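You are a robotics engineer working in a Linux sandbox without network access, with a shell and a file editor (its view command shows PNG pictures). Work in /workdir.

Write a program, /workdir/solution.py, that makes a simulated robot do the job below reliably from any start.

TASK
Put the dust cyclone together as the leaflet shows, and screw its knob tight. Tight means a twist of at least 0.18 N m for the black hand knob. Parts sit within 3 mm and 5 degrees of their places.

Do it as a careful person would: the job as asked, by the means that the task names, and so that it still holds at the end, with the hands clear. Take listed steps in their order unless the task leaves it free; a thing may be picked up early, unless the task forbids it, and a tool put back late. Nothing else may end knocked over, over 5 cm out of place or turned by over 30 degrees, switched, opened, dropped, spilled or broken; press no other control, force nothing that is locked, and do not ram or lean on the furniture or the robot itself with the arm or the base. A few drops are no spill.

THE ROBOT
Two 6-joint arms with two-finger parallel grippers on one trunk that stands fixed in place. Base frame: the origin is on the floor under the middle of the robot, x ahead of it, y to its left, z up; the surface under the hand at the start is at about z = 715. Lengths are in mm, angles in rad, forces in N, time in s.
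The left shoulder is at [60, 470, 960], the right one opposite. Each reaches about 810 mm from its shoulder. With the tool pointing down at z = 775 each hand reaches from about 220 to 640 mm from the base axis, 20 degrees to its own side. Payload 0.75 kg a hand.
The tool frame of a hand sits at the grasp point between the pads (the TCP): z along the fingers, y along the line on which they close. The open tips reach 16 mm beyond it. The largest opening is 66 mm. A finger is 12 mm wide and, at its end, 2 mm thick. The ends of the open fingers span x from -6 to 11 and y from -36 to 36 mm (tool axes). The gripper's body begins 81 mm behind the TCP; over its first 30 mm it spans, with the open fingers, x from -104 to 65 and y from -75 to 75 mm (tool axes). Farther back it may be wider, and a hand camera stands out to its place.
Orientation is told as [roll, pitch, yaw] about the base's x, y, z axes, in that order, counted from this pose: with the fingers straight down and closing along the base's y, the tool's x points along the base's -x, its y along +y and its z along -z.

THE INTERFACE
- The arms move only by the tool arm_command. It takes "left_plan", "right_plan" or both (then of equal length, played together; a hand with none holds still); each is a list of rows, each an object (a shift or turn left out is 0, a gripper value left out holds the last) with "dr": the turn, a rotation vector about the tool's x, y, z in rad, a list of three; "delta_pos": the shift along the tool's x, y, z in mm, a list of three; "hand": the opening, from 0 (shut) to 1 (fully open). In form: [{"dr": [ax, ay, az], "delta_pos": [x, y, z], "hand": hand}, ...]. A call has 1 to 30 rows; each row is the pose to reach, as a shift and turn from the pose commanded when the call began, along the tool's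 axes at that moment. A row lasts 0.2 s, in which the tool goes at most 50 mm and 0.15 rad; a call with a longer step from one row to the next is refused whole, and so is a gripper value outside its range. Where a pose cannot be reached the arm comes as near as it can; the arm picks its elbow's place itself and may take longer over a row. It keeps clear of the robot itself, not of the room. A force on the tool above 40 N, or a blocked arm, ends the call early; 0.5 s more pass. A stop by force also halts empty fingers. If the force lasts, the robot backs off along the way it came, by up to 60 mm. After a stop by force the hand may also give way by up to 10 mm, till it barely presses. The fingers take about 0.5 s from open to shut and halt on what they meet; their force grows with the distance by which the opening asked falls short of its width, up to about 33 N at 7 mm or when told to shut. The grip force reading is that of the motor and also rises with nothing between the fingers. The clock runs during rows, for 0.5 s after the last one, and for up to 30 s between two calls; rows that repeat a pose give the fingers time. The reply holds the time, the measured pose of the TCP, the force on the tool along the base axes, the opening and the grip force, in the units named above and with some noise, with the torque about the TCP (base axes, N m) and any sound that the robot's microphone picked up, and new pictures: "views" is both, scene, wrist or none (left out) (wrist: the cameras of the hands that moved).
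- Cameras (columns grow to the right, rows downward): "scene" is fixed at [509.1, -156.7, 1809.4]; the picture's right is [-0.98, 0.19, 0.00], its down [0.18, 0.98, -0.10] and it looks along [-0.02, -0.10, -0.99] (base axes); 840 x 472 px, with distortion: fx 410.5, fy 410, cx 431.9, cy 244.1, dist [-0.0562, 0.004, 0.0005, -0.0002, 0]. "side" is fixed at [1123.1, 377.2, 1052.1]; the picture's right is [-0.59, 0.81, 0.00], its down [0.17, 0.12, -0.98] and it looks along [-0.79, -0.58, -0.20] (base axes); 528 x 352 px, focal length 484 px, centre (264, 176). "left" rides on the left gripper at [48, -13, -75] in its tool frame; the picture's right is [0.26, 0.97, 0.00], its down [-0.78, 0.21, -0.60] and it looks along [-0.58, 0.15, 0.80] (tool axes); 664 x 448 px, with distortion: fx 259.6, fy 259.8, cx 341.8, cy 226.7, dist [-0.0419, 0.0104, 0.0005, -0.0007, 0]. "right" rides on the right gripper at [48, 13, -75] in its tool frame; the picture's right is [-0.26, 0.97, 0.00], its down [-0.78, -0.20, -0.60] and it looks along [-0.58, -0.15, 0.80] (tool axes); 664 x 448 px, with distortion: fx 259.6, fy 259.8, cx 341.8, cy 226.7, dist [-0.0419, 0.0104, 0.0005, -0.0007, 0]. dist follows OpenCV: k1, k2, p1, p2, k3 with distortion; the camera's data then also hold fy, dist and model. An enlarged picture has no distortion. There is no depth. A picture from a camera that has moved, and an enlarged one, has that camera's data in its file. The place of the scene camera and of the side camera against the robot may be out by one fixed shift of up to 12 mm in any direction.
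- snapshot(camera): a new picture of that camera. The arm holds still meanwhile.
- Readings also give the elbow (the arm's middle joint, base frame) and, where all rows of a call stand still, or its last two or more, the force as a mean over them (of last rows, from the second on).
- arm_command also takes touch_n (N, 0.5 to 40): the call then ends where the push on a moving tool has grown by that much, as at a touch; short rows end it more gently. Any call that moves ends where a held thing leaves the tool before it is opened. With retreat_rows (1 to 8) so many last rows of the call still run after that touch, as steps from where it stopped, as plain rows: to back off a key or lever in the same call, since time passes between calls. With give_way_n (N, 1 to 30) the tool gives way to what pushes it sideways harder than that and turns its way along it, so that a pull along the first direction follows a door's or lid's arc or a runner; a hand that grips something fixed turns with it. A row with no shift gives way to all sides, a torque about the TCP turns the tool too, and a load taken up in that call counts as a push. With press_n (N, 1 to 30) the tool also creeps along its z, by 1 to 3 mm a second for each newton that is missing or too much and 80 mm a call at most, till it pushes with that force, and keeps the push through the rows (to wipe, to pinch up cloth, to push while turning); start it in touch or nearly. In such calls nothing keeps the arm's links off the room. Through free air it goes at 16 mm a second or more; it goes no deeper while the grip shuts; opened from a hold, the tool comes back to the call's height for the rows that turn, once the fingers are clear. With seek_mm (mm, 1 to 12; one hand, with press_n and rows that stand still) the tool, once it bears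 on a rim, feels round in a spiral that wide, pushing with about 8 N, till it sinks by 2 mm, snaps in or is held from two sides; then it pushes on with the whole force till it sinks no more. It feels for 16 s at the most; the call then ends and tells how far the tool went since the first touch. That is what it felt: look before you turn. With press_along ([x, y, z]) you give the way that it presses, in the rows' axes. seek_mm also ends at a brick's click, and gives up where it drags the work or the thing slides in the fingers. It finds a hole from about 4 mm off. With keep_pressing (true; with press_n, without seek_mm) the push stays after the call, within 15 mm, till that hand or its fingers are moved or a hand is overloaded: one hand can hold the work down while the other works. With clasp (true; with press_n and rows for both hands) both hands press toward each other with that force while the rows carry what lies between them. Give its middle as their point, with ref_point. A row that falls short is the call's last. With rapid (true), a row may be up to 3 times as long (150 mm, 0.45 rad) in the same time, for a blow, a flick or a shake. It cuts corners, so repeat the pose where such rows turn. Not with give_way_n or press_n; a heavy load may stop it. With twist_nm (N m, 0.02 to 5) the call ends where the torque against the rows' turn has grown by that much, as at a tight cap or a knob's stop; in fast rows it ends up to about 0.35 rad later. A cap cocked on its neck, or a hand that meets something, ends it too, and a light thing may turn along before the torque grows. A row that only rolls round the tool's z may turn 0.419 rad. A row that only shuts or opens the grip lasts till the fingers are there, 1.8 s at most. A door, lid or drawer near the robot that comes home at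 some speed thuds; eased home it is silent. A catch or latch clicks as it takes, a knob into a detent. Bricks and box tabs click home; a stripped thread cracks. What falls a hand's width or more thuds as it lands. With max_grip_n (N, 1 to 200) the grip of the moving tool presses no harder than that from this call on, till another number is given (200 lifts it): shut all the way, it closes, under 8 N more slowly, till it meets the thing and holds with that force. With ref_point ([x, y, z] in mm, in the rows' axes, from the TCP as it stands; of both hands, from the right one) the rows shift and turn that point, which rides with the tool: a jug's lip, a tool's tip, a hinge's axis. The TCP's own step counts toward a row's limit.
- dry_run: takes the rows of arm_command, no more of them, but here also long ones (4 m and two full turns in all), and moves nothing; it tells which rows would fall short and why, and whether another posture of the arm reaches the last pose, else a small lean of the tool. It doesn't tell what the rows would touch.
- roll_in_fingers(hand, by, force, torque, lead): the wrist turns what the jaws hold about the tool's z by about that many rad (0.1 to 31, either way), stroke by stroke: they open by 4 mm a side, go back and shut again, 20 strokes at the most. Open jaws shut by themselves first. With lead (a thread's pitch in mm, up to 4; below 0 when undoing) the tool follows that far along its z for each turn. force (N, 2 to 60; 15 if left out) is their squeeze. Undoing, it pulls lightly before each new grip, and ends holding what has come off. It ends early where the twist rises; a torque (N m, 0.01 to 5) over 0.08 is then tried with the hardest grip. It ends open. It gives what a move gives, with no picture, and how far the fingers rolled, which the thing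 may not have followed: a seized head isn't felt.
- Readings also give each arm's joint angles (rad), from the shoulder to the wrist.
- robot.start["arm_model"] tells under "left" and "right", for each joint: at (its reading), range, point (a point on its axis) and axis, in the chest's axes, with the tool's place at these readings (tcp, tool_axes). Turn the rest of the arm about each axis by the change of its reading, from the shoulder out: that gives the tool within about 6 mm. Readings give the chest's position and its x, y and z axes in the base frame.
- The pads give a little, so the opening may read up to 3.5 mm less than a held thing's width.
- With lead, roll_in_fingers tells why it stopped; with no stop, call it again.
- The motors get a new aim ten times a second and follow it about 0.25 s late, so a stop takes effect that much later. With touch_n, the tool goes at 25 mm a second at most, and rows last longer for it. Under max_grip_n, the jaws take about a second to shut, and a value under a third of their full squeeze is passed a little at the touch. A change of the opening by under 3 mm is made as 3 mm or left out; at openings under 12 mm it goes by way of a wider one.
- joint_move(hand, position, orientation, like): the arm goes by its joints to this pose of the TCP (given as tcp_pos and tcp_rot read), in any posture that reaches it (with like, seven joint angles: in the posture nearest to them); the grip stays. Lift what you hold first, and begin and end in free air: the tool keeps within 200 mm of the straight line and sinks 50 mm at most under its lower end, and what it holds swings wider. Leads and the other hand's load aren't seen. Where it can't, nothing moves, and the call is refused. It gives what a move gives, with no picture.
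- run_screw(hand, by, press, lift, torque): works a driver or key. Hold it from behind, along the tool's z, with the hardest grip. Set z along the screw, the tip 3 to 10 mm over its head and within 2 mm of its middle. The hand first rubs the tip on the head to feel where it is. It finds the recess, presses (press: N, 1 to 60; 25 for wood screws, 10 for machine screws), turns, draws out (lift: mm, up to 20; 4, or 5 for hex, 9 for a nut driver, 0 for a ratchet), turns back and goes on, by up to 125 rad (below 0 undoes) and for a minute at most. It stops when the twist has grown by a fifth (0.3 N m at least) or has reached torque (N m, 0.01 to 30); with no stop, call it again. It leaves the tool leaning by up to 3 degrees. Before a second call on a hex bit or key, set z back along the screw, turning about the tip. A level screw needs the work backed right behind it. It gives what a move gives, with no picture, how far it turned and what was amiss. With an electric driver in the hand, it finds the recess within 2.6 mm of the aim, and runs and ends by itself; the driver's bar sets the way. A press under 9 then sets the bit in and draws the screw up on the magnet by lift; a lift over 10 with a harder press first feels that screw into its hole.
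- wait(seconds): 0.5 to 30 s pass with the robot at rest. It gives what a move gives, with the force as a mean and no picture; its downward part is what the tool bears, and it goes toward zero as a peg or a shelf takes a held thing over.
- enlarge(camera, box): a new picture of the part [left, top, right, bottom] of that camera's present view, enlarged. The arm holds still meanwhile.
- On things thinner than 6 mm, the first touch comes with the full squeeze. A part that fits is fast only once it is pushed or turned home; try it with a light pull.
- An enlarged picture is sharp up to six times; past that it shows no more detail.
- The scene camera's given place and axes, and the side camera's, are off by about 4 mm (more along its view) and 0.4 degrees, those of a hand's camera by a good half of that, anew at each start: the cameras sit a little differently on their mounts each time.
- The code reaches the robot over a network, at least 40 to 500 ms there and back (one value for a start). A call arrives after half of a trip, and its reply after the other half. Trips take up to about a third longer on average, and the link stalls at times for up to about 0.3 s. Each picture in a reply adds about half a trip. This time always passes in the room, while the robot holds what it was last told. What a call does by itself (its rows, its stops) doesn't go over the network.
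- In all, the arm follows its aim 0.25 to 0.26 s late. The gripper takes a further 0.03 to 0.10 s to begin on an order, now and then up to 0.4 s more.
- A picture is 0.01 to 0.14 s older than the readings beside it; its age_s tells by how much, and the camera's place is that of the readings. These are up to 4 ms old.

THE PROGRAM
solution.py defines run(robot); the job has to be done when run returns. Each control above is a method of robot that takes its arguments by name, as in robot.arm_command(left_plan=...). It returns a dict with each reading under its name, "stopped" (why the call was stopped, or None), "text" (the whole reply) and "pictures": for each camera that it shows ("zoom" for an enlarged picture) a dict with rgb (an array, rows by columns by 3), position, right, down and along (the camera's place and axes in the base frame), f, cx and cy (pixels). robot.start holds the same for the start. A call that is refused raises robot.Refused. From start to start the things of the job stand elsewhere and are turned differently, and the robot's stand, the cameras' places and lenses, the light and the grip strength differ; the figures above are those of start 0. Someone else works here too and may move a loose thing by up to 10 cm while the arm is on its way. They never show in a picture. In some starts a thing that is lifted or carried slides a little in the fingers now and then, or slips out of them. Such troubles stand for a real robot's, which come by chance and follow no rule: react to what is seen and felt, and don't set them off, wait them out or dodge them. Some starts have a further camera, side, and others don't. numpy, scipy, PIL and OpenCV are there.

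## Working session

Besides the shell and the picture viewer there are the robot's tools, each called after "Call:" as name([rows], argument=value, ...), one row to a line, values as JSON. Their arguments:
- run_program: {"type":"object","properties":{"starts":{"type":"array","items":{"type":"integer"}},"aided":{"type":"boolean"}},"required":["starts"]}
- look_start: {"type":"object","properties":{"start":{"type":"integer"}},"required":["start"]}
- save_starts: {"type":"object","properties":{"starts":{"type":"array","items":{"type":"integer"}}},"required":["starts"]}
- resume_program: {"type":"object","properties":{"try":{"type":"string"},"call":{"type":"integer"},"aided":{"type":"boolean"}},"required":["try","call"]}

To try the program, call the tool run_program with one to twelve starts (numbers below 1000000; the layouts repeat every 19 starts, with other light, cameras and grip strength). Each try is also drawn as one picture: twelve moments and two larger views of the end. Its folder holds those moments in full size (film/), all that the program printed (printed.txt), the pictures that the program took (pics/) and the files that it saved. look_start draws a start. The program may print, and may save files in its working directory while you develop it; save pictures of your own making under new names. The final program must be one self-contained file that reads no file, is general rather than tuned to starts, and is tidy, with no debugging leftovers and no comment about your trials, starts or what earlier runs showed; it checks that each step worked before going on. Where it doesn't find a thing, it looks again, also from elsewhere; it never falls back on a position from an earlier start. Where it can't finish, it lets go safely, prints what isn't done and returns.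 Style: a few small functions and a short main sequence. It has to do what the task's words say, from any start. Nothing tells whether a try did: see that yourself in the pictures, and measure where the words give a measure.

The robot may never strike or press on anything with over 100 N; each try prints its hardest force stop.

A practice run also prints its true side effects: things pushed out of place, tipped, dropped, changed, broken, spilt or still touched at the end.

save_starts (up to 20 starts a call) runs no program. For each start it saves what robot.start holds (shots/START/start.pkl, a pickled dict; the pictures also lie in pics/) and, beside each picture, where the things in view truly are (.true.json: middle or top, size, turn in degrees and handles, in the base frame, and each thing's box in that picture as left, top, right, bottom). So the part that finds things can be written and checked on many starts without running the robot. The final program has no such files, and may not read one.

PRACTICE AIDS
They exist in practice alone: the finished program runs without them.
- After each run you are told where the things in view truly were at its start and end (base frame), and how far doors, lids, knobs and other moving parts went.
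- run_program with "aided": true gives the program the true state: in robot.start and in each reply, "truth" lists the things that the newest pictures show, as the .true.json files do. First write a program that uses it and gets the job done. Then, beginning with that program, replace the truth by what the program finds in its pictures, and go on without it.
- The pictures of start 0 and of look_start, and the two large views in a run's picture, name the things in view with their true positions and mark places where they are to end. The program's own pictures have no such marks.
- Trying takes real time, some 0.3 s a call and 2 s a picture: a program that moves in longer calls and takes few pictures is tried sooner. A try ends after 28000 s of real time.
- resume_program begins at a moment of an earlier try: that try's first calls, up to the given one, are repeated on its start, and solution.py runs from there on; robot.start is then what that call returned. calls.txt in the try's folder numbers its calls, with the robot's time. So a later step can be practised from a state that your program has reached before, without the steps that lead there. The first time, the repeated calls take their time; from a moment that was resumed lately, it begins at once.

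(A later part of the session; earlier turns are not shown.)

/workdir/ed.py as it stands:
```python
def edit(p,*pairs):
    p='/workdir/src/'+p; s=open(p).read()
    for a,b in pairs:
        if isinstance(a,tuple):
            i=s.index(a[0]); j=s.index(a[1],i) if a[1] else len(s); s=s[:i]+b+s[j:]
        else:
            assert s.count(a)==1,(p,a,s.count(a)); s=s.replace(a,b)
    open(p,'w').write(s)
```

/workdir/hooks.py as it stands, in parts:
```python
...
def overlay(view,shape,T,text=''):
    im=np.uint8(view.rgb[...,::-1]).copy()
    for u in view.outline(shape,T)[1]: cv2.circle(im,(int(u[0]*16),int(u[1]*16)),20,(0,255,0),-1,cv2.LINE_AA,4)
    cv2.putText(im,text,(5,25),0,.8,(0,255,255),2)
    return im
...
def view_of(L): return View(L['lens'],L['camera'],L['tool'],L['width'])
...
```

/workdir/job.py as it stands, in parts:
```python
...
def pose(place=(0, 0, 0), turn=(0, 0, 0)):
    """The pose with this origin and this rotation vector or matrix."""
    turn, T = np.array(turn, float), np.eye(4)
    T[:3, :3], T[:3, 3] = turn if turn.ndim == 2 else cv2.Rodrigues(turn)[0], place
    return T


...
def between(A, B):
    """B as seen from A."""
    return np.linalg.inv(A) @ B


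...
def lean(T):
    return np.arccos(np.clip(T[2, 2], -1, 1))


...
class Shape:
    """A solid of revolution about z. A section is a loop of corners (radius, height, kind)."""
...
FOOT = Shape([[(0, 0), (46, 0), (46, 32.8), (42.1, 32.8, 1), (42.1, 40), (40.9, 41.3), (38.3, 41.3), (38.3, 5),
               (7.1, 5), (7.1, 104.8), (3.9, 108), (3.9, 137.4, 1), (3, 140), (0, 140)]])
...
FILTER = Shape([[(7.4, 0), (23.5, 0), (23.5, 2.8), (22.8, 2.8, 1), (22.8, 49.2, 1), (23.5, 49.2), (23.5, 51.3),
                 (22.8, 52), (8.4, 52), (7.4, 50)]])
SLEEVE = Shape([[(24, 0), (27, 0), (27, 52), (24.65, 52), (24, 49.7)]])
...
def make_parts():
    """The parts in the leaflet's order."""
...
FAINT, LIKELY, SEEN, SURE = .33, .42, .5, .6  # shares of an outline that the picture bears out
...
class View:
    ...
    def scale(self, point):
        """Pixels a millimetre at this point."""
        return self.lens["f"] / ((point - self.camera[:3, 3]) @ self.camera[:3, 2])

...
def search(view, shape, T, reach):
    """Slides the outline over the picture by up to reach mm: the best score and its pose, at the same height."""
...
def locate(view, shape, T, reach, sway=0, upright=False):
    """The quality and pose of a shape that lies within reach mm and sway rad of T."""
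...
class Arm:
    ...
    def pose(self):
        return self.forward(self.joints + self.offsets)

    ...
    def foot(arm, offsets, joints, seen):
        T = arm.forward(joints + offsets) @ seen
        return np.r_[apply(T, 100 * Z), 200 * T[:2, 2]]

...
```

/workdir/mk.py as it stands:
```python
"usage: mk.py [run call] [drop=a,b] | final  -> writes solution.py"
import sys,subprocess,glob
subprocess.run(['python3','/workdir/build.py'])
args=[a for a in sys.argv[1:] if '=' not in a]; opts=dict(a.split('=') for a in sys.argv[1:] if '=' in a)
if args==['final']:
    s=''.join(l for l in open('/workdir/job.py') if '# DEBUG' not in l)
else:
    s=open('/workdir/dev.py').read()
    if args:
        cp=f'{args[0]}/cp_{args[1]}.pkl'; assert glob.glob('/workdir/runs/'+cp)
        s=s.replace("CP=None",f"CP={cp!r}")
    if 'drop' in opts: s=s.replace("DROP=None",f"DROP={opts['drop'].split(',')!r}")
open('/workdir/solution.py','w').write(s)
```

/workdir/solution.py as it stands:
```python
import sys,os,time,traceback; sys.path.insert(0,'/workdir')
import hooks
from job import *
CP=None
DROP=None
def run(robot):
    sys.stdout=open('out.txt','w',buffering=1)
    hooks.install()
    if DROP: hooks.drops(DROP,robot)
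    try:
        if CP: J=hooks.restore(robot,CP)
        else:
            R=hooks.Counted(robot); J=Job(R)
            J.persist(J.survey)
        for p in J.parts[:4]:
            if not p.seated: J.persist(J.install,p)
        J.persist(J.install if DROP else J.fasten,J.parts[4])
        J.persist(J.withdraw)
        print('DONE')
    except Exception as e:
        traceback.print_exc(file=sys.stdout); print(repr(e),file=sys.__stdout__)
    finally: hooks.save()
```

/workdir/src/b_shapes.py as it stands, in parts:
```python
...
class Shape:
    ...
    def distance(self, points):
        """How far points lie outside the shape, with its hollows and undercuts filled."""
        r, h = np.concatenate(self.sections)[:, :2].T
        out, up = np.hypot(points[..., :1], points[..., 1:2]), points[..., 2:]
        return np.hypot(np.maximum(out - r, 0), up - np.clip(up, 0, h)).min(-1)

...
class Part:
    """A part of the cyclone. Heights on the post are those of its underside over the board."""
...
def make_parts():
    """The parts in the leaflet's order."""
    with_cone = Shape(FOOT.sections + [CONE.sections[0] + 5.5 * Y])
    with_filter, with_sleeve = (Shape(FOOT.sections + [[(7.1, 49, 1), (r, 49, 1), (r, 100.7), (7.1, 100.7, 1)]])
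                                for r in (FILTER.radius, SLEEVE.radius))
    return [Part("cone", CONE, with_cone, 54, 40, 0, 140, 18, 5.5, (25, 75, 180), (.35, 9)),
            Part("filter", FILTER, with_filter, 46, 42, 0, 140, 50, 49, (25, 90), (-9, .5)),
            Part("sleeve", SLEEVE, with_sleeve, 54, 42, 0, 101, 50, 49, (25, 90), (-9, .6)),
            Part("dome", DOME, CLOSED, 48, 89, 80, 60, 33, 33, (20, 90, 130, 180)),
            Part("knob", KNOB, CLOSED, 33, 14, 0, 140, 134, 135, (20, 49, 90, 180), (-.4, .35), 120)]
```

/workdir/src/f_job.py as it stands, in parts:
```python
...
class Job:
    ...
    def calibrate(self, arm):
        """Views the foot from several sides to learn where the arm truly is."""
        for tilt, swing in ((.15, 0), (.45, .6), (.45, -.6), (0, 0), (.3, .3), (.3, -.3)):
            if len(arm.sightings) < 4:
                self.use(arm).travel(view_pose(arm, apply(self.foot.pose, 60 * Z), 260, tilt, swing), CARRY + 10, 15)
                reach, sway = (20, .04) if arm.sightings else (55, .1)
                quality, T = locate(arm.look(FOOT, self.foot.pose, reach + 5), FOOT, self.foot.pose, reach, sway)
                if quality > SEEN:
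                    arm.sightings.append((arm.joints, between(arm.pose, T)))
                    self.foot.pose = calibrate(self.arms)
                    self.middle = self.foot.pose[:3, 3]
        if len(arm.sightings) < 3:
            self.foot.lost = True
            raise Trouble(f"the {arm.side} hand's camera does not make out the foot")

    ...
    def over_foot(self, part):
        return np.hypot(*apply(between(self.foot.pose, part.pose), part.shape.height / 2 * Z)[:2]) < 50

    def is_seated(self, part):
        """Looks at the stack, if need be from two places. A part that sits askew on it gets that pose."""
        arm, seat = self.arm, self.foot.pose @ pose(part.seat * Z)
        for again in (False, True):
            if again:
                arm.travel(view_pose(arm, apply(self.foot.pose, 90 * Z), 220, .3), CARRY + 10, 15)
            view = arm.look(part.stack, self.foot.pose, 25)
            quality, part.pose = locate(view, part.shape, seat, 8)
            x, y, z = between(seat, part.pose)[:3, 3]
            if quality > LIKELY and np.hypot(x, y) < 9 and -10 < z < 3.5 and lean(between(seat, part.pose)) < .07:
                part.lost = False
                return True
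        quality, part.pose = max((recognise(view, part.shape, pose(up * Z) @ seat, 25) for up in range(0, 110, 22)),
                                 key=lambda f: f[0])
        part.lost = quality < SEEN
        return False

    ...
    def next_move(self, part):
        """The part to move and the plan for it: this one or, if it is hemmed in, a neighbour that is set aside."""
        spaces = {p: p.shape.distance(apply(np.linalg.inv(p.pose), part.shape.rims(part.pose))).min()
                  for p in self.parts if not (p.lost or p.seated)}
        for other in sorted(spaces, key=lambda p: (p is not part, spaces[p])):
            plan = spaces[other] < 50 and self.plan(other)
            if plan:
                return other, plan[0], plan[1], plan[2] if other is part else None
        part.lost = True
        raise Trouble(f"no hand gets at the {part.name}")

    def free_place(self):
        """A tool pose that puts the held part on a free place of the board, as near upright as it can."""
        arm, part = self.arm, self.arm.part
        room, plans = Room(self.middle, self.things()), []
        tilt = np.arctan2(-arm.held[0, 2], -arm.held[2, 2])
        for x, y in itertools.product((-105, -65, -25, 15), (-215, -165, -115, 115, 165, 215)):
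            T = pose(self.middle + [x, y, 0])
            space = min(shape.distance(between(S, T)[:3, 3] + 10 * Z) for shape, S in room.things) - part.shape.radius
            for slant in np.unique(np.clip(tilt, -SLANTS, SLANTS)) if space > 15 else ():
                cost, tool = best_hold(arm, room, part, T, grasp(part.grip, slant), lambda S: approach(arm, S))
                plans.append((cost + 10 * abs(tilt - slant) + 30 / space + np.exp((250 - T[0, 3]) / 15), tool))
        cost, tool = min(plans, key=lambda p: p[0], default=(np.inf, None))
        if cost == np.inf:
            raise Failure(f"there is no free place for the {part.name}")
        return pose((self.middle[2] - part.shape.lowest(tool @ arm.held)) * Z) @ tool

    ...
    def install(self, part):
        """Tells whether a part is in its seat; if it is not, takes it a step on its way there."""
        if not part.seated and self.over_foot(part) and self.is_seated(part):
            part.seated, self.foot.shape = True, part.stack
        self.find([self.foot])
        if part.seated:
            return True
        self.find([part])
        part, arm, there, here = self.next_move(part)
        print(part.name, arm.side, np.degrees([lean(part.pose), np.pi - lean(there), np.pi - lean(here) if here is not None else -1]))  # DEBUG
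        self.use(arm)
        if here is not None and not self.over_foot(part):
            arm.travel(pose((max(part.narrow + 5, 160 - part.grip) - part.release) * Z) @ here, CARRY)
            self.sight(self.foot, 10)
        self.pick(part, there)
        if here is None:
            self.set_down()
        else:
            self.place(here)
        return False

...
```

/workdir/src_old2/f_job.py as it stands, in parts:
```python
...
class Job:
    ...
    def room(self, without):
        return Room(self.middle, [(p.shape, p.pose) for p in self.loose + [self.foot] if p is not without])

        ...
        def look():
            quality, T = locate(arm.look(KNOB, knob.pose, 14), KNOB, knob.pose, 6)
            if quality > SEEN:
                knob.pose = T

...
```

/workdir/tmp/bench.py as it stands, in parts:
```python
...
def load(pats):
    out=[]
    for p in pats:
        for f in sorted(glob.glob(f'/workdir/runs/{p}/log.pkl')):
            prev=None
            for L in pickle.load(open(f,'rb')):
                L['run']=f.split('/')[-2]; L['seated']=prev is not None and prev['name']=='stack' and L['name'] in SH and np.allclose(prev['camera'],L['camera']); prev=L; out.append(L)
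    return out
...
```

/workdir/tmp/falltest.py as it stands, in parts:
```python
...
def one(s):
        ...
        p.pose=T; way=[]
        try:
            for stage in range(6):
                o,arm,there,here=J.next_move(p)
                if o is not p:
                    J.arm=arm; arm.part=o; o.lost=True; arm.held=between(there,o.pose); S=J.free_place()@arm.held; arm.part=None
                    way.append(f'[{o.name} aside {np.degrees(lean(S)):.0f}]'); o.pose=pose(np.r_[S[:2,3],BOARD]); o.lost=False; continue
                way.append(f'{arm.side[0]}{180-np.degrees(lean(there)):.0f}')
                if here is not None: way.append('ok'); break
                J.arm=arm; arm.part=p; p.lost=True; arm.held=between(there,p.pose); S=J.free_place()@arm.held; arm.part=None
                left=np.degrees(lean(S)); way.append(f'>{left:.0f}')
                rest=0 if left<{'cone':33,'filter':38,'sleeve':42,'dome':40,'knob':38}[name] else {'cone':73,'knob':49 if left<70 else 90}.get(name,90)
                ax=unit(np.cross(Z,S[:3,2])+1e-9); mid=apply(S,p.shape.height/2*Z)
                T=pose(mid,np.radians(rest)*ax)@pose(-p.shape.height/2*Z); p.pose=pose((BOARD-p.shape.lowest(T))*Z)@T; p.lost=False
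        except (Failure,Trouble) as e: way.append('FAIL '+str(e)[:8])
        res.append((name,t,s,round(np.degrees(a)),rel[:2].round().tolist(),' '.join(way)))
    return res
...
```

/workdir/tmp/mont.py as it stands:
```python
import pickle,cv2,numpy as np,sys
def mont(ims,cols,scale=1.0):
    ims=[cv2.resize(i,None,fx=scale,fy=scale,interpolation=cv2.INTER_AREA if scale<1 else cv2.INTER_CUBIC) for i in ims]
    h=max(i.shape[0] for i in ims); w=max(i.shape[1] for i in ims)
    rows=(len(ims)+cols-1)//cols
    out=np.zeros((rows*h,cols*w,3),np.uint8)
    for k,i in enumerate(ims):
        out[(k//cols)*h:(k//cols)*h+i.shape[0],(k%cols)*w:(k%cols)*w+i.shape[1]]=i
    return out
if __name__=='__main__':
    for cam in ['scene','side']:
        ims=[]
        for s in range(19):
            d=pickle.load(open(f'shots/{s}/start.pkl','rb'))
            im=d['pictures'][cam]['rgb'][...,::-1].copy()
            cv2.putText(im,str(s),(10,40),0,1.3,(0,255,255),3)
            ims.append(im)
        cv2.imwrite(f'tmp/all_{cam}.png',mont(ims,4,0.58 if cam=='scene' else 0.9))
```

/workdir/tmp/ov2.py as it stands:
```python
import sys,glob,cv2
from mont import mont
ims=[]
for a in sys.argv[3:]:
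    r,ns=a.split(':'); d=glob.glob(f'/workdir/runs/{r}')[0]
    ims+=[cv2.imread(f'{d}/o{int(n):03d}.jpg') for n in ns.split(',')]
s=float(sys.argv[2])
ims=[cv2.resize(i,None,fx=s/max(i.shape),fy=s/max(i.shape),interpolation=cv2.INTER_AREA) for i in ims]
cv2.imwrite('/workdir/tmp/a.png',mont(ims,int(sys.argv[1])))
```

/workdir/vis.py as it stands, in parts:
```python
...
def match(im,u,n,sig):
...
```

View /workdir/tmp/a.png

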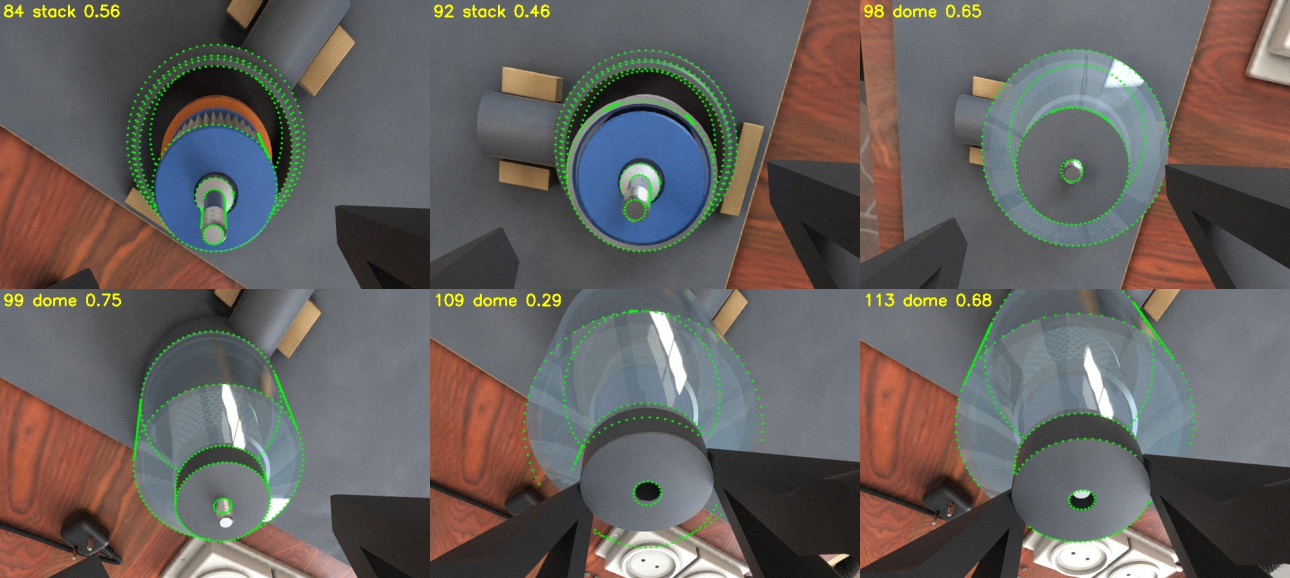

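```bash
cd /workdir; cat > tmp/stacks.py <<'E'
import re,glob,pickle,sys; sys.path.insert(0,'/workdir')
import numpy as np
vec=lambda s: np.array(s.split(),float)
out=[]
for f in sorted(glob.glob('runs/03[234789]_*/out.txt')):
    mid=None; cur=None; last=''; want={}
    for l in open(f):
        m=re.match(r'  calib foot \[(.*?)\]',l)
        if m: mid=vec(m[1]); continue
        m=re.match(r'(cone|filter|sleeve|dome|knob) (left|right)',l)
        if m: cur=m[1]; last='plan'; continue
        m=re.match(r'  \[(\d+)\] (locate|recog) (\w+) q=([\d.]+) at \[(.*?)\]',l)
        if m and last=='plan' and cur:
            if m[3] in('foot','stack'): want[int(m[1])]=cur
            last=''
    if not want or mid is None: continue
    for L in pickle.load(open(f.replace('out.txt','log.pkl'),'rb')):
        if L['n'] in want and L['name'] in('foot','stack'): out.append(dict(L,before=want[L['n']],mid=mid,run=f[5:-8]))
pickle.dump(out,open('tmp/stacks.pkl','wb')); print(len(out))
E
python3 tmp/stacks.py
cat > tmp/stacktest.py <<'E'
import sys,pickle; sys.path.insert(0,'/workdir')
from job import *
from hooks import view_of,overlay
from multiprocessing import Pool
np.set_printoptions(suppress=True,precision=2,linewidth=200)
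D=[L for L in pickle.load(open('/workdir/tmp/stacks.pkl','rb')) if L['before']=='dome']
F=FOOT.sections
V={'now':make_parts()[2].stack,
 'true':Shape(F+[FILTER.sections[0]+49*Y,SLEEVE.sections[0]+49*Y]),
 'rims':Shape(F+[[(7.1,49,1),(27,49,1),(27,101),(24.65,101),(23.5,100,1),(22.8,101),(8.4,101),(7.1,100,1)]]),
 'rims2':Shape(F+[[(7.1,49,1),(27,49,1),(27,101),(24.65,101),(22.8,101),(7.1,101,1)]]),
 'rims3':Shape(F+[[(7.1,49,1),(27,49,1),(27,101),(24.65,101),(8.4,101),(7.1,100,1)]]),
 'filt':Shape(F+[[(7.1,49,1),(27,49,1),(27,101,1),(23,101),(8.4,101),(7.1,100,1)]]),
}
def one(k):
    r=[]
    for L in D:
        q,T=locate(view_of(L),V[k],pose(L['T0'][:3,3]),10,upright=True); r.append((q,*(T[:3,3]-L['mid'])))
    return np.array(r)
if __name__=='__main__':
    for k,r in zip(V,Pool(2).map(one,V)):
        print(k,'q',np.percentile(r[:,0],[0,10,50]),'dz',np.percentile(r[:,3],[0,5,25,50,75,95,100]),[(L['run'],x[[0,3]].round(2).tolist()) for L,x in zip(D,r) if abs(x[3])>2])
    ims=[cv2.resize(overlay(view_of(L),V['now'],L['T'],L['run'][4:]),(430,400)) for L in D if abs(L['T'][2,3]-L['mid'][2])>2][:6]
    ims+=[ims[0]*0]*(6-len(ims)); cv2.imwrite('/workdir/tmp/a.png',np.vstack([np.hstack(ims[:3]),np.hstack(ims[3:])]))
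E
python3 tmp/stacktest.py
```

```text
271
now q [0.36 0.44 0.48] dz [-13.25  -4.49  -0.31  -0.04   0.34   1.29   2.02] [('033_start10', [0.45, 2.02]), ('034_start93', [0.46, -2.88]), ('037_start103', [0.36, -4.94]), ('037_start99', [0.41, -5.18]), ('039_start109', [0.46, -4.04]), ('039_start110', [0.38, -13.25])]
true q [0.36 0.4  0.47] dz [-4.06 -1.4  -0.1   0.51  0.74  1.22  1.76] [('039_start109', [0.44, -4.06])]
rims q [0.37 0.4  0.48] dz [-0.76 -0.35  0.13  0.55  0.82  1.35  2.68] [('034_start90', [0.45, 2.68]), ('038_start4', [0.5, 2.54])]
rims2 q [0.38 0.43 0.48] dz [-1.38 -0.42  0.14  0.6   0.82  1.16  2.49] [('038_start4', [0.49, 2.49])]
rims3 q [0.4  0.44 0.5 ] dz [-4.94 -0.89  0.1   0.59  0.93  1.92  2.47] [('032_start70', [0.47, 2.03]), ('034_start90', [0.46, 2.37]), ('038_start4', [0.51, 2.47]), ('039_start108', [0.44, -4.94]), ('039_start109', [0.46, -4.32])]
filt q [0.36 0.46 0.52] dz [-4.06 -1.08 -0.39 -0.01  0.3   1.45  4.39] [('034_start84', [0.36, 4.39]), ('034_start93', [0.46, -2.12]), ('037_start103', [0.4, 2.21]), ('039_start109', [0.46, -4.06])]
```

View /workdir/tmp/a.png

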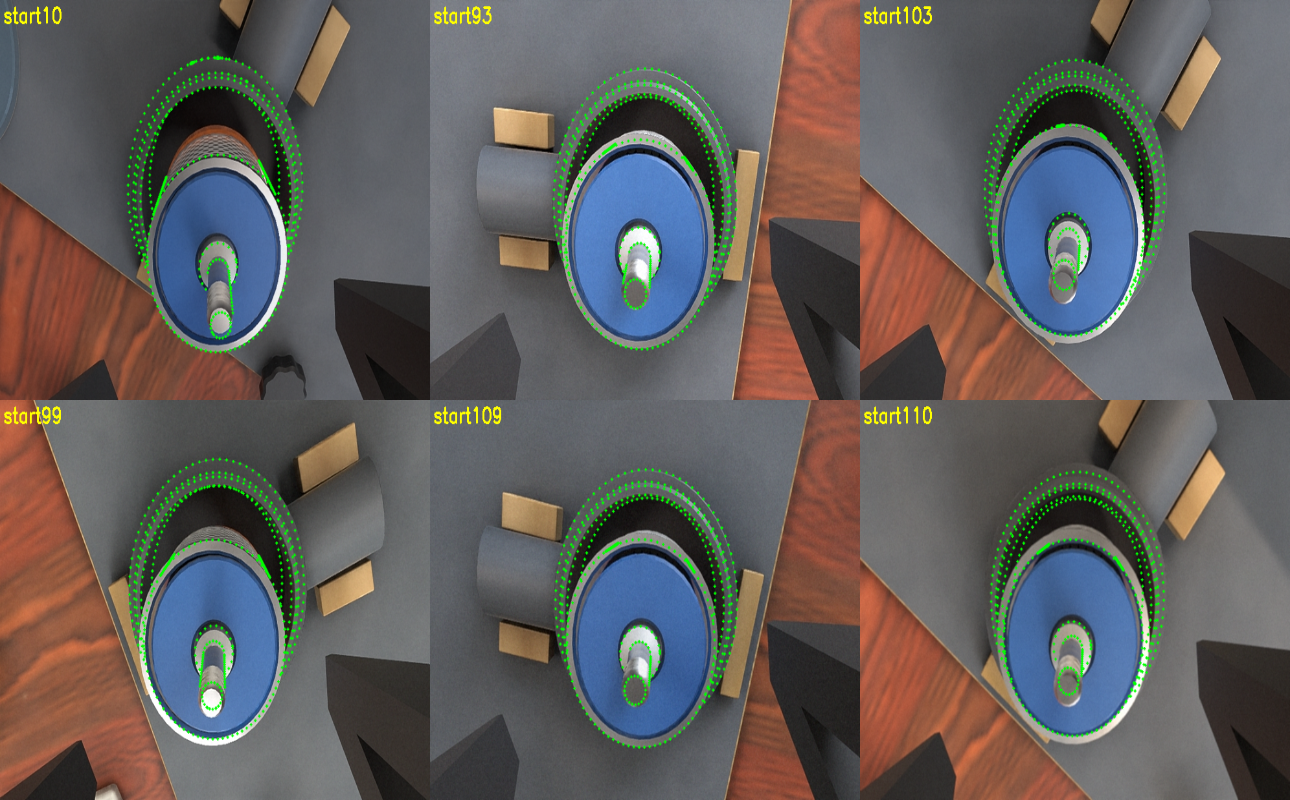

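```bash
cd /workdir; python3 - <<'E'
from ed import edit
edit('b_shapes.py',
(('    with_filter, with_sleeve = (','    return [Part("cone"'),'''    with_filter = Shape(FOOT.sections + [[(7.1, 49, 1), (23.5, 49, 1), (23.5, 100.7), (7.1, 100.7, 1)]])
    with_sleeve = Shape(FOOT.sections + [[(7.1, 49, 1), (27, 49, 1), (27, 101), (24.65, 101), (22.8, 101),
                                          (7.1, 101, 1)]])
'''))
edit('f_job.py',
('''            x, y, z = between(seat, part.pose)[:3, 3]
            if quality > LIKELY and np.hypot(x, y) < 9 and -10 < z < 3.5 and lean(between(seat, part.pose)) < .07:
''','''            x, y, z = between(seat, part.pose)[:3, 3]
            if quality > LIKELY and np.hypot(x, y) < 9 and -10 < z < highest and lean(between(seat, part.pose)) < .07:
'''),
('''        for again in (False, True):
''','''        highest = 3.5 + max(0, self.middle[2] - self.foot.pose[2, 3])  # the foot cannot lie under the board's level
        for again in (False, True):
'''),
('''        """The part to move and the plan for it: this one or, if it is hemmed in, a neighbour that is set aside."""''',
'''        """The part to move and the plan for it. It goes to a free place first if it sits askew on the stack; if it
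        is hemmed in, a neighbour does."""'''),
('plan[2] if other is part else None','plan[2] if other is part and not self.over_foot(part) else None'),
('if here is not None and not self.over_foot(part):','if here is not None:'),
('''min(shape.distance(between(S, T)[:3, 3] + 10 * Z) for shape, S in room.things) - part.shape.radius''',
 '''min(shape.distance(between(S, T)[:3, 3] + 10 * Z) for shape, S in room.things) - part.shape.radius'''))
E
python3 mk.py; grep -n 'calib foot\|locate foot' runs/032_start63/out.txt | head -22 | cut -c1-230; grep -n 'calib foot\|locate foot' runs/038_start3/out.txt | head -22 | cut -c1-230
```

```text
7:  [2] locate foot q=0.77 at [474.3  27.5 726. ] tilt [-0.4  0.7] moved [-1.8  0.8  0.1] in tool [ -5.5  -6.  235.3] 4.4s
8:  calib foot [472.   32.6 727. ] [array([0., 0., 0., 0., 0., 0.]), array([ 0. ,  0. , -0.1,  0.7, -0.2,  0.2])] res [None, array([0., 0., 0.])]
10:  [3] locate foot q=0.76 at [470.9  32.5 726.3] tilt [0.2 0. ] moved [-1.1 -0.1 -0.8] in tool [  6.   -5.6 232.7] 1.3s
11:  calib foot [471.5  33.8 726.9] [array([0., 0., 0., 0., 0., 0.]), array([ 0. ,  0.2, -0.4,  0.8, -0.1, -0.4])] res [None, array([0.3, 0. , 0.2])]
13:  [4] locate foot q=0.77 at [472.9  34.  726.2] tilt [-0.3  0.1] moved [ 1.4  0.2 -0.7] in tool [  7.1  -6.7 236.9] 1.3s
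14:  calib foot [471.7  33.7 726.6] [array([0., 0., 0., 0., 0., 0.]), array([ 0. ,  0.1, -0.2,  0.8, -0.3, -0.1])] res [None, array([0.5, 0.3, 0.5])]
16:  [5] locate foot q=0.77 at [471.9  33.5 727. ] tilt [-0.  -0.1] moved [ 0.2 -0.2  0.4] in tool [ -8.2  -8.3 236.2] 1.1s
17:  calib foot [471.8  33.7 726.5] [array([0., 0., 0., 0., 0., 0.]), array([ 0. ,  0.1, -0.3,  0.8, -0.3, -0.1])] res [None, array([0.5, 0.3, 0.6])]
21:  [6] locate foot q=0.50 at [485.3  19.4 714.4] tilt [-0.5 -0.3] moved [ 13.6 -14.3 -12.2] in tool [-25.    5.8 253.3] 3.7s
22:  calib foot [482.9  24.3 726.3] [array([-0.5, -1.3,  0. ,  0.5,  1.3,  0.2]), array([-1.3,  0.1, -0.2,  0.8, -0.3, -0.1])] res [array([0. , 0. , 0.1]), array([0.5, 0.3, 0.6])]
24:  [7] locate foot q=0.51 at [480.5  24.5 739.2] tilt [-0.7  1.8] moved [-2.4  0.1 12.9] in tool [  7.7   6.5 217.7] 1.4s
25:  calib foot [481.8  24.9 726.9] [array([-1.3, -0.9,  0.1,  1.7,  0.9, -5.2]), array([-1.2,  0. , -0.1,  0.8, -0.3, -0.1])] res [array([0.7, 2.8, 5.4]), array([0.6, 0.3, 0.6])]
27:  [8] locate foot q=0.71 at [481.9  27.7 738. ] tilt [-2.5  1.5] moved [ 0.1  2.8 11.1] in tool [  7.8   7.9 218.5] 1.3s
28:  calib foot [476.6  29.5 726.6] [array([-0.6, -0.7,  0.3,  0.6,  1.5, -0.5]), array([-0.6,  0.1, -0.2,  0.8, -0.3, -0.1])] res [array([4.3, 2.9, 8.9]), array([0.5, 0.3, 0.6])]
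30:  [9] locate foot q=0.71 at [474.1  31.  733. ] tilt [-0.7  0.4] moved [-2.6  1.5  6.4] in tool [ -5.1   5.6 230.6] 1.1s
31:  calib foot [475.8  30.5 725.8] [array([-0.6, -0.5,  0.4,  0.7,  1.3, -0.6]), array([-0.5,  0.2, -0.2,  0.8, -0.3, -0.1])] res [array([ 4.3,  3.5, 10.6]), array([0.4, 0.4, 0.6])]
74:  [34] locate foot q=0.53 at [473.3  30.3 730.6] tilt [-0.  0.] moved [-2.5 -0.1  4.8] in tool [ 55.   -3.3 181.4] 0.2s
7:  [2] locate foot q=0.71 at [371.2 -72.7 726.3] tilt [0.2 0.3] moved [ 3.3 -3.9 -0.2] in tool [ -4.4  -6.9 234.7] 6.3s ('true', [354.0, -70.0, 797.0], 0)
8:  calib foot [373.  -70.4 727. ] [array([0., 0., 0., 0., 0., 0.]), array([ 0. ,  0. , -0.1, -0. , -0.3,  0. ])] res [None, array([0., 0., 0.])]
10:  [3] locate foot q=0.77 at [375.4 -68.9 728.9] tilt [-0.9 -0.6] moved [2.5 1.5 1.9] in tool [  6.9 -10.5 229.1] 1.4s ('true', [354.0, -70.0, 797.0], 0)
11:  calib foot [374.2 -74.3 726.4] [array([0., 0., 0., 0., 0., 0.]), array([-0. , -0.3,  0.5, -0.5, -0.5,  2.4])] res [None, array([0. , 0.3, 0.2])]
13:  [4] locate foot q=0.77 at [374.7 -76.7 724.9] tilt [-0.1  0.4] moved [ 0.5 -2.5 -1.5] in tool [ 12.8  -6.  231.1] 1.8s ('true', [354.0, -70.0, 797.0], 0)
14:  calib foot [376.7 -73.6 726.3] [array([0., 0., 0., 0., 0., 0.]), array([ 0. ,  0.1, -0. , -0.7, -0.4,  3. ])] res [None, array([0.2, 0.6, 0.5])]
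16:  [5] locate foot q=0.72 at [377.4 -73.2 726.8] tilt [-0.2  0.2] moved [0.7 0.4 0.6] in tool [-14.5  -4.9 236.2] 1.1s ('true', [354.0, -70.0, 797.0], 0)
17:  calib foot [377.3 -72.3 726.5] [array([0., 0., 0., 0., 0., 0.]), array([ 0. ,  0.3, -0.4, -0.7, -0.3,  2.9])] res [None, array([0.4, 0.7, 0.6])]
21:  [6] locate foot q=0.51 at [376.4 -85.4 724.5] tilt [-0.7 -0.1] moved [ -0.9 -13.1  -2. ] in tool [-13.1  -4.  239.8] 4.8s ('true', [354.0, -70.0, 797.0], 0)
22:  calib foot [383.5 -77.5 726.4] [array([-1.3, -0.4,  0.2,  0.6,  0.4,  0.3]), array([-0.9,  0.3, -0.3, -0.7, -0.3,  2.9])] res [array([0. , 0.1, 0. ]), array([0.4, 0.7, 0.6])]
24:  [7] locate foot q=0.76 at [379.6 -78.8 733.6] tilt [-0.8  1.7] moved [-3.9 -1.3  7.2] in tool [ 10.9   2.3 221.6] 1.5s ('true', [354.0, -70.0, 797.0], 0)
25:  calib foot [381.6 -76.1 726.9] [array([-2.2,  0.1, -0.4,  2. ,  0.9, -4.6]), array([-0.6,  0.2, -0.4, -0.7, -0.2,  2.9])] res [array([1.1, 1.4, 2.2]), array([0.3, 0.7, 0.7])]
27:  [8] locate foot q=0.62 at [389.7 -77.6 732.1] tilt [-2.4  0.6] moved [ 8.1 -1.5  5.2] in tool [  8.   14.  225.5] 1.4s ('true', [354.0, -70.0, 797.0], 0)
28:  calib foot [376.4 -71.6 727.4] [array([-1.5, -0.8,  1. ,  1.3,  1. , -1.1]), array([ 0.1,  0.2, -0.4, -0.7, -0.2,  2.9])] res [array([1.7, 2.4, 3.2]), array([0.3, 0.7, 0.7])]
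30:  [9] locate foot q=0.71 at [376.1 -72.2 730.6] tilt [-0.2  1.2] moved [-0.3 -0.5  3.2] in tool [ -3.5   4.7 234. ] 1.0s ('true', [354.0, -70.0, 797.0], 0)
31:  calib foot [375.4 -70.9 726.9] [array([-1.4, -0.6,  0.9,  1.3,  1.2, -1.2]), array([ 0.3,  0.3, -0.4, -0.7, -0.2,  2.9])] res [array([1.2, 2. , 4.1]), array([0.4, 0.7, 0.7])]
69:  [30] locate foot q=0.50 at [377.7 -68.9 729.5] tilt [0. 0.] moved [2.2 2.  2.7] in tool [ 64.1   2.4 178.2] 0.2s ('true', [354.0, -70.0, 797.0], 0)
83:  [34] locate foot q=0.68 at [375.5 -70.6 727. ] tilt [-0.  0.] moved [-2.1 -1.6 -2.5] in tool [ 36.2   3.8 193.1] 0.3s ('true', [354.0, -70.0, 797.0], 0)
```

```bash
cd /workdir; cat > tmp/calq.py <<'E'
import re,glob,numpy as np
Q=[];R=[]
for f in sorted(glob.glob('runs/03[2346789]_*/out.txt')):
    qs=[];res=None
    for l in open(f):
        if re.match(r'(cone) (left|right)',l): break
        m=re.match(r'  \[(\d+)\] locate foot q=([\d.]+)',l)
        if m: qs.append((float(m[2]),m[1]))
        m=re.search(r'res \[array\(\[(.*?)\]\), array\(\[(.*?)\]\)',l)
        if m: res=max(map(float,(m[1]+','+m[2]).split(',')))
    if res is None: continue
    Q+=[q for q,_ in qs]; R.append(res)
    if min(qs)[0]<.63 or res>1.5: print(f[5:-8],res,qs)
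print(np.percentile(Q,[0,1,2,5,10,50]),np.percentile(R,[50,90,95,100]),len(R))
E
python3 tmp/calq.py; cd tmp; python3 ov2.py 3 430 032_start63:6,7,8 038_start3:6,7,8 | tail -1
```

```text
032_start63 10.6 [(0.77, '2'), (0.76, '3'), (0.77, '4'), (0.77, '5'), (0.5, '6'), (0.51, '7'), (0.71, '8'), (0.71, '9')]
034_start77 0.9 [(0.39, '12'), (0.78, '13'), (0.77, '14'), (0.74, '15'), (0.79, '16'), (0.68, '17'), (0.75, '18'), (0.69, '19'), (0.68, '20')]
034_start78 1.7 [(0.73, '2'), (0.78, '3'), (0.8, '4'), (0.74, '5'), (0.55, '6'), (0.73, '7'), (0.71, '8'), (0.71, '9')]
034_start90 1.0 [(0.68, '2'), (0.75, '3'), (0.72, '4'), (0.72, '5'), (0.62, '6'), (0.72, '7'), (0.67, '8'), (0.68, '9')]
034_start91 1.5 [(0.64, '2'), (0.75, '3'), (0.74, '4'), (0.7, '5'), (0.62, '6'), (0.71, '7'), (0.69, '8'), (0.68, '9')]
034_start94 1.9 [(0.77, '2'), (0.78, '3'), (0.8, '4'), (0.78, '5'), (0.43, '6'), (0.57, '7'), (0.64, '8'), (0.7, '9'), (0.71, '10')]
036_start17 5.4 [(0.72, '2'), (0.77, '3'), (0.79, '4'), (0.73, '5'), (0.51, '6'), (0.73, '7'), (0.73, '8'), (0.7, '9')]
036_start3 5.1 [(0.7, '2'), (0.78, '3'), (0.77, '4'), (0.71, '5'), (0.56, '6'), (0.76, '7'), (0.72, '8'), (0.7, '9')]
037_start95 0.9 [(0.75, '2'), (0.75, '3'), (0.77, '4'), (0.76, '5'), (0.62, '6'), (0.69, '7'), (0.68, '8'), (0.69, '9')]
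037_start96 0.7 [(0.4, '12'), (0.78, '13'), (0.78, '14'), (0.76, '15'), (0.78, '16'), (0.65, '17'), (0.73, '18'), (0.71, '19'), (0.71, '20')]
037_start98 0.8 [(0.66, '2'), (0.75, '3'), (0.74, '4'), (0.7, '5'), (0.47, '6'), (0.7, '7'), (0.68, '8'), (0.71, '9'), (0.69, '10')]
038_start3 4.1 [(0.71, '2'), (0.77, '3'), (0.77, '4'), (0.72, '5'), (0.51, '6'), (0.76, '7'), (0.62, '8'), (0.71, '9')]
039_start113 2.2 [(0.78, '2'), (0.78, '3'), (0.81, '4'), (0.77, '5'), (0.48, '6'), (0.63, '7'), (0.69, '8'), (0.7, '9'), (0.74, '10')]
039_start117 0.9 [(0.72, '2'), (0.77, '3'), (0.79, '4'), (0.73, '5'), (0.49, '6'), (0.73, '7'), (0.71, '8'), (0.73, '9'), (0.74, '10')]
[0.39   0.4845 0.51   0.64   0.67   0.73  ] [ 0.9   1.82  4.4  10.6 ] 55
```

View /workdir/tmp/a.png

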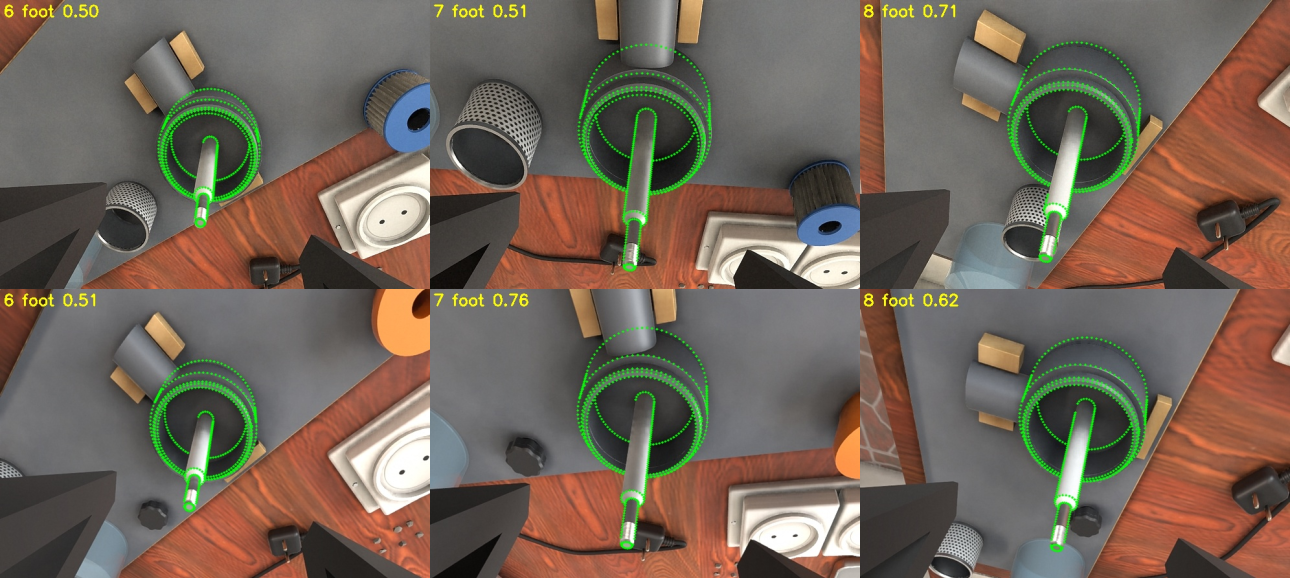

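```bash
cd /workdir; cat > tmp/cal2.py <<'E'
import sys,pickle,glob; sys.path.insert(0,'/workdir')
from job import *
from hooks import view_of
from multiprocessing import Pool
np.set_printoptions(suppress=True,precision=1,linewidth=200)
C=[('032_start63',(6,7)),('034_start78',(6,)),('034_start90',(6,)),('034_start91',(6,)),('034_start94',(6,7,8)),('036_start17',(6,)),('036_start3',(6,)),('037_start95',(6,)),('037_start98',(6,)),('038_start3',(6,8)),('039_start113',(6,7)),('039_start117',(6,)),('034_start77',(12,)),('037_start96',(12,))]
def one(c):
    out=[]
    for L in pickle.load(open(f'runs/{c[0]}/log.pkl','rb')):
        if L['n'] in c[1] and L['name']=='foot':
            v=view_of(L); s=f"{c[0]} {L['n']} q {L['q']:.2f} scale {v.scale(L['T'][:3,3]):.1f} {v.rgb.shape}"; T=L['T']
            for k in range(2):
                q,T=locate(v,FOOT,T,12,.04); s+=f" -> {q:.2f} {T[:3,3]-L['T'][:3,3]}"
            q,T=locate(v,FOOT,L['T'],6,.02); s+=f" | near {q:.2f} {T[:3,3]-L['T'][:3,3]}"
            out.append(s)
    return out
if __name__=='__main__':
    for r in Pool(2).map(one,C): print(*r,sep='\n')
E
python3 tmp/cal2.py
```

```text
032_start63 6 q 0.50 scale 1.6 (447, 664, 3) -> 0.70 [-4.3  3.1 15.7] -> 0.70 [-4.3  3.1 15.7] | near 0.51 [-0.  0. -0.]
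032_start63 7 q 0.51 scale 2.0 (447, 664, 3) -> 0.75 [-3.5  0.2  3.5] -> 0.75 [-3.5  0.2  3.5] | near 0.75 [-3.5  0.2  3.5]
034_start78 6 q 0.55 scale 1.8 (447, 664, 3) -> 0.68 [-0.3  0.1 -2.4] -> 0.68 [-0.3  0.1 -2.4] | near 0.67 [-0.3  0.1 -2.4]
034_start90 6 q 0.62 scale 1.7 (447, 664, 3) -> 0.63 [-0.  0.  0.] -> 0.64 [-0.1 -0.   0.1] | near 0.63 [0. 0. 0.]
034_start91 6 q 0.62 scale 1.7 (447, 664, 3) -> 0.63 [ 0. -0. -0.] -> 0.64 [ 0. -0. -0.] | near 0.63 [ 0.  -0.   0.1]
034_start94 6 q 0.43 scale 1.6 (447, 664, 3) -> 0.61 [-3.7  2.3  7. ] -> 0.62 [-3.7  2.3  7. ] | near 0.61 [-3.8  2.3  7.1]
034_start94 7 q 0.57 scale 1.5 (447, 664, 3) -> 0.64 [ 0.8 -0.1  2.7] -> 0.64 [ 0.7 -0.1  2.7] | near 0.64 [ 0.8 -0.1  2.7]
034_start94 8 q 0.64 scale 2.0 (447, 664, 3) -> 0.65 [-0.  0.  0.] -> 0.64 [-0.  0.  0.] | near 0.66 [-0.   0.   0.1]
036_start17 6 q 0.51 scale 1.6 (447, 664, 3) -> 0.68 [-0.1 -0.3  6.8] -> 0.68 [-0.1 -0.3  6.8] | near 0.68 [-0.1 -0.3  6.8]
036_start3 6 q 0.56 scale 1.6 (447, 664, 3) -> 0.70 [-0.1 -0.1  6.9] -> 0.70 [-0.1 -0.1  6.9] | near 0.69 [-0.1 -0.1  6.9]
037_start95 6 q 0.62 scale 1.6 (447, 664, 3) -> 0.62 [ 0. -0. -0.] -> 0.62 [-0.  0. -0.] | near 0.62 [-0. -0. -0.]
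037_start98 6 q 0.47 scale 1.6 (447, 664, 3) -> 0.64 [-0.3 -0.2  6.3] -> 0.63 [-0.3 -0.2  6.3] | near 0.65 [-0.3 -0.2  6.4]
038_start3 6 q 0.51 scale 1.6 (447, 664, 3) -> 0.70 [-0.2 -0.2  6.7] -> 0.70 [-0.2 -0.2  6.7] | near 0.70 [-0.2 -0.2  6.8]
038_start3 8 q 0.62 scale 2.0 (447, 664, 3) -> 0.73 [-0.1 -0.6  3. ] -> 0.73 [-0.1 -0.6  3. ] | near 0.73 [-0.1 -0.6  2.9]
039_start113 6 q 0.48 scale 1.5 (447, 664, 3) -> 0.69 [-3.6  2.3  6.9] -> 0.70 [-3.6  2.3  6.9] | near 0.69 [-3.6  2.3  6.9]
039_start113 7 q 0.63 scale 1.5 (447, 664, 3) -> 0.74 [ 0.5 -0.1  2.8] -> 0.74 [ 0.6 -0.1  2.8] | near 0.73 [ 0.5 -0.1  2.8]
039_start117 6 q 0.49 scale 1.6 (447, 664, 3) -> 0.69 [-0.2 -0.   7.2] -> 0.70 [-0.2 -0.   7.2] | near 0.69 [-0.2 -0.   7.2]
034_start77 12 q 0.39 scale 1.8 (447, 664, 3) -> 0.73 [-0.4  2.2 -4.8] -> 0.72 [-0.4  2.1 -4.8] | near 0.73 [-0.4  2.2 -4.8]
037_start96 12 q 0.40 scale 1.9 (447, 664, 3) -> 0.76 [ 2.6  3.4 -3.1] -> 0.76 [ 2.6  3.4 -3.1] | near 0.76 [ 2.6  3.4 -3.1]
```

```bash
cd /workdir; python3 - <<'E'
from ed import edit
edit('f_job.py',
('''                quality, T = locate(arm.look(FOOT, self.foot.pose, reach + 5), FOOT, self.foot.pose, reach, sway)
''','''                view = arm.look(FOOT, self.foot.pose, reach + 5)
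                _, rough = locate(view, FOOT, self.foot.pose, reach, sway)
                quality, T = locate(view, FOOT, rough, 12, .04)
'''))
E
python3 mk.py drop=cone,filter,sleeve,dome,knob; grep -n 'DROP=' solution.py
```

```text
5:DROP=['cone', 'filter', 'sleeve', 'dome', 'knob']
```

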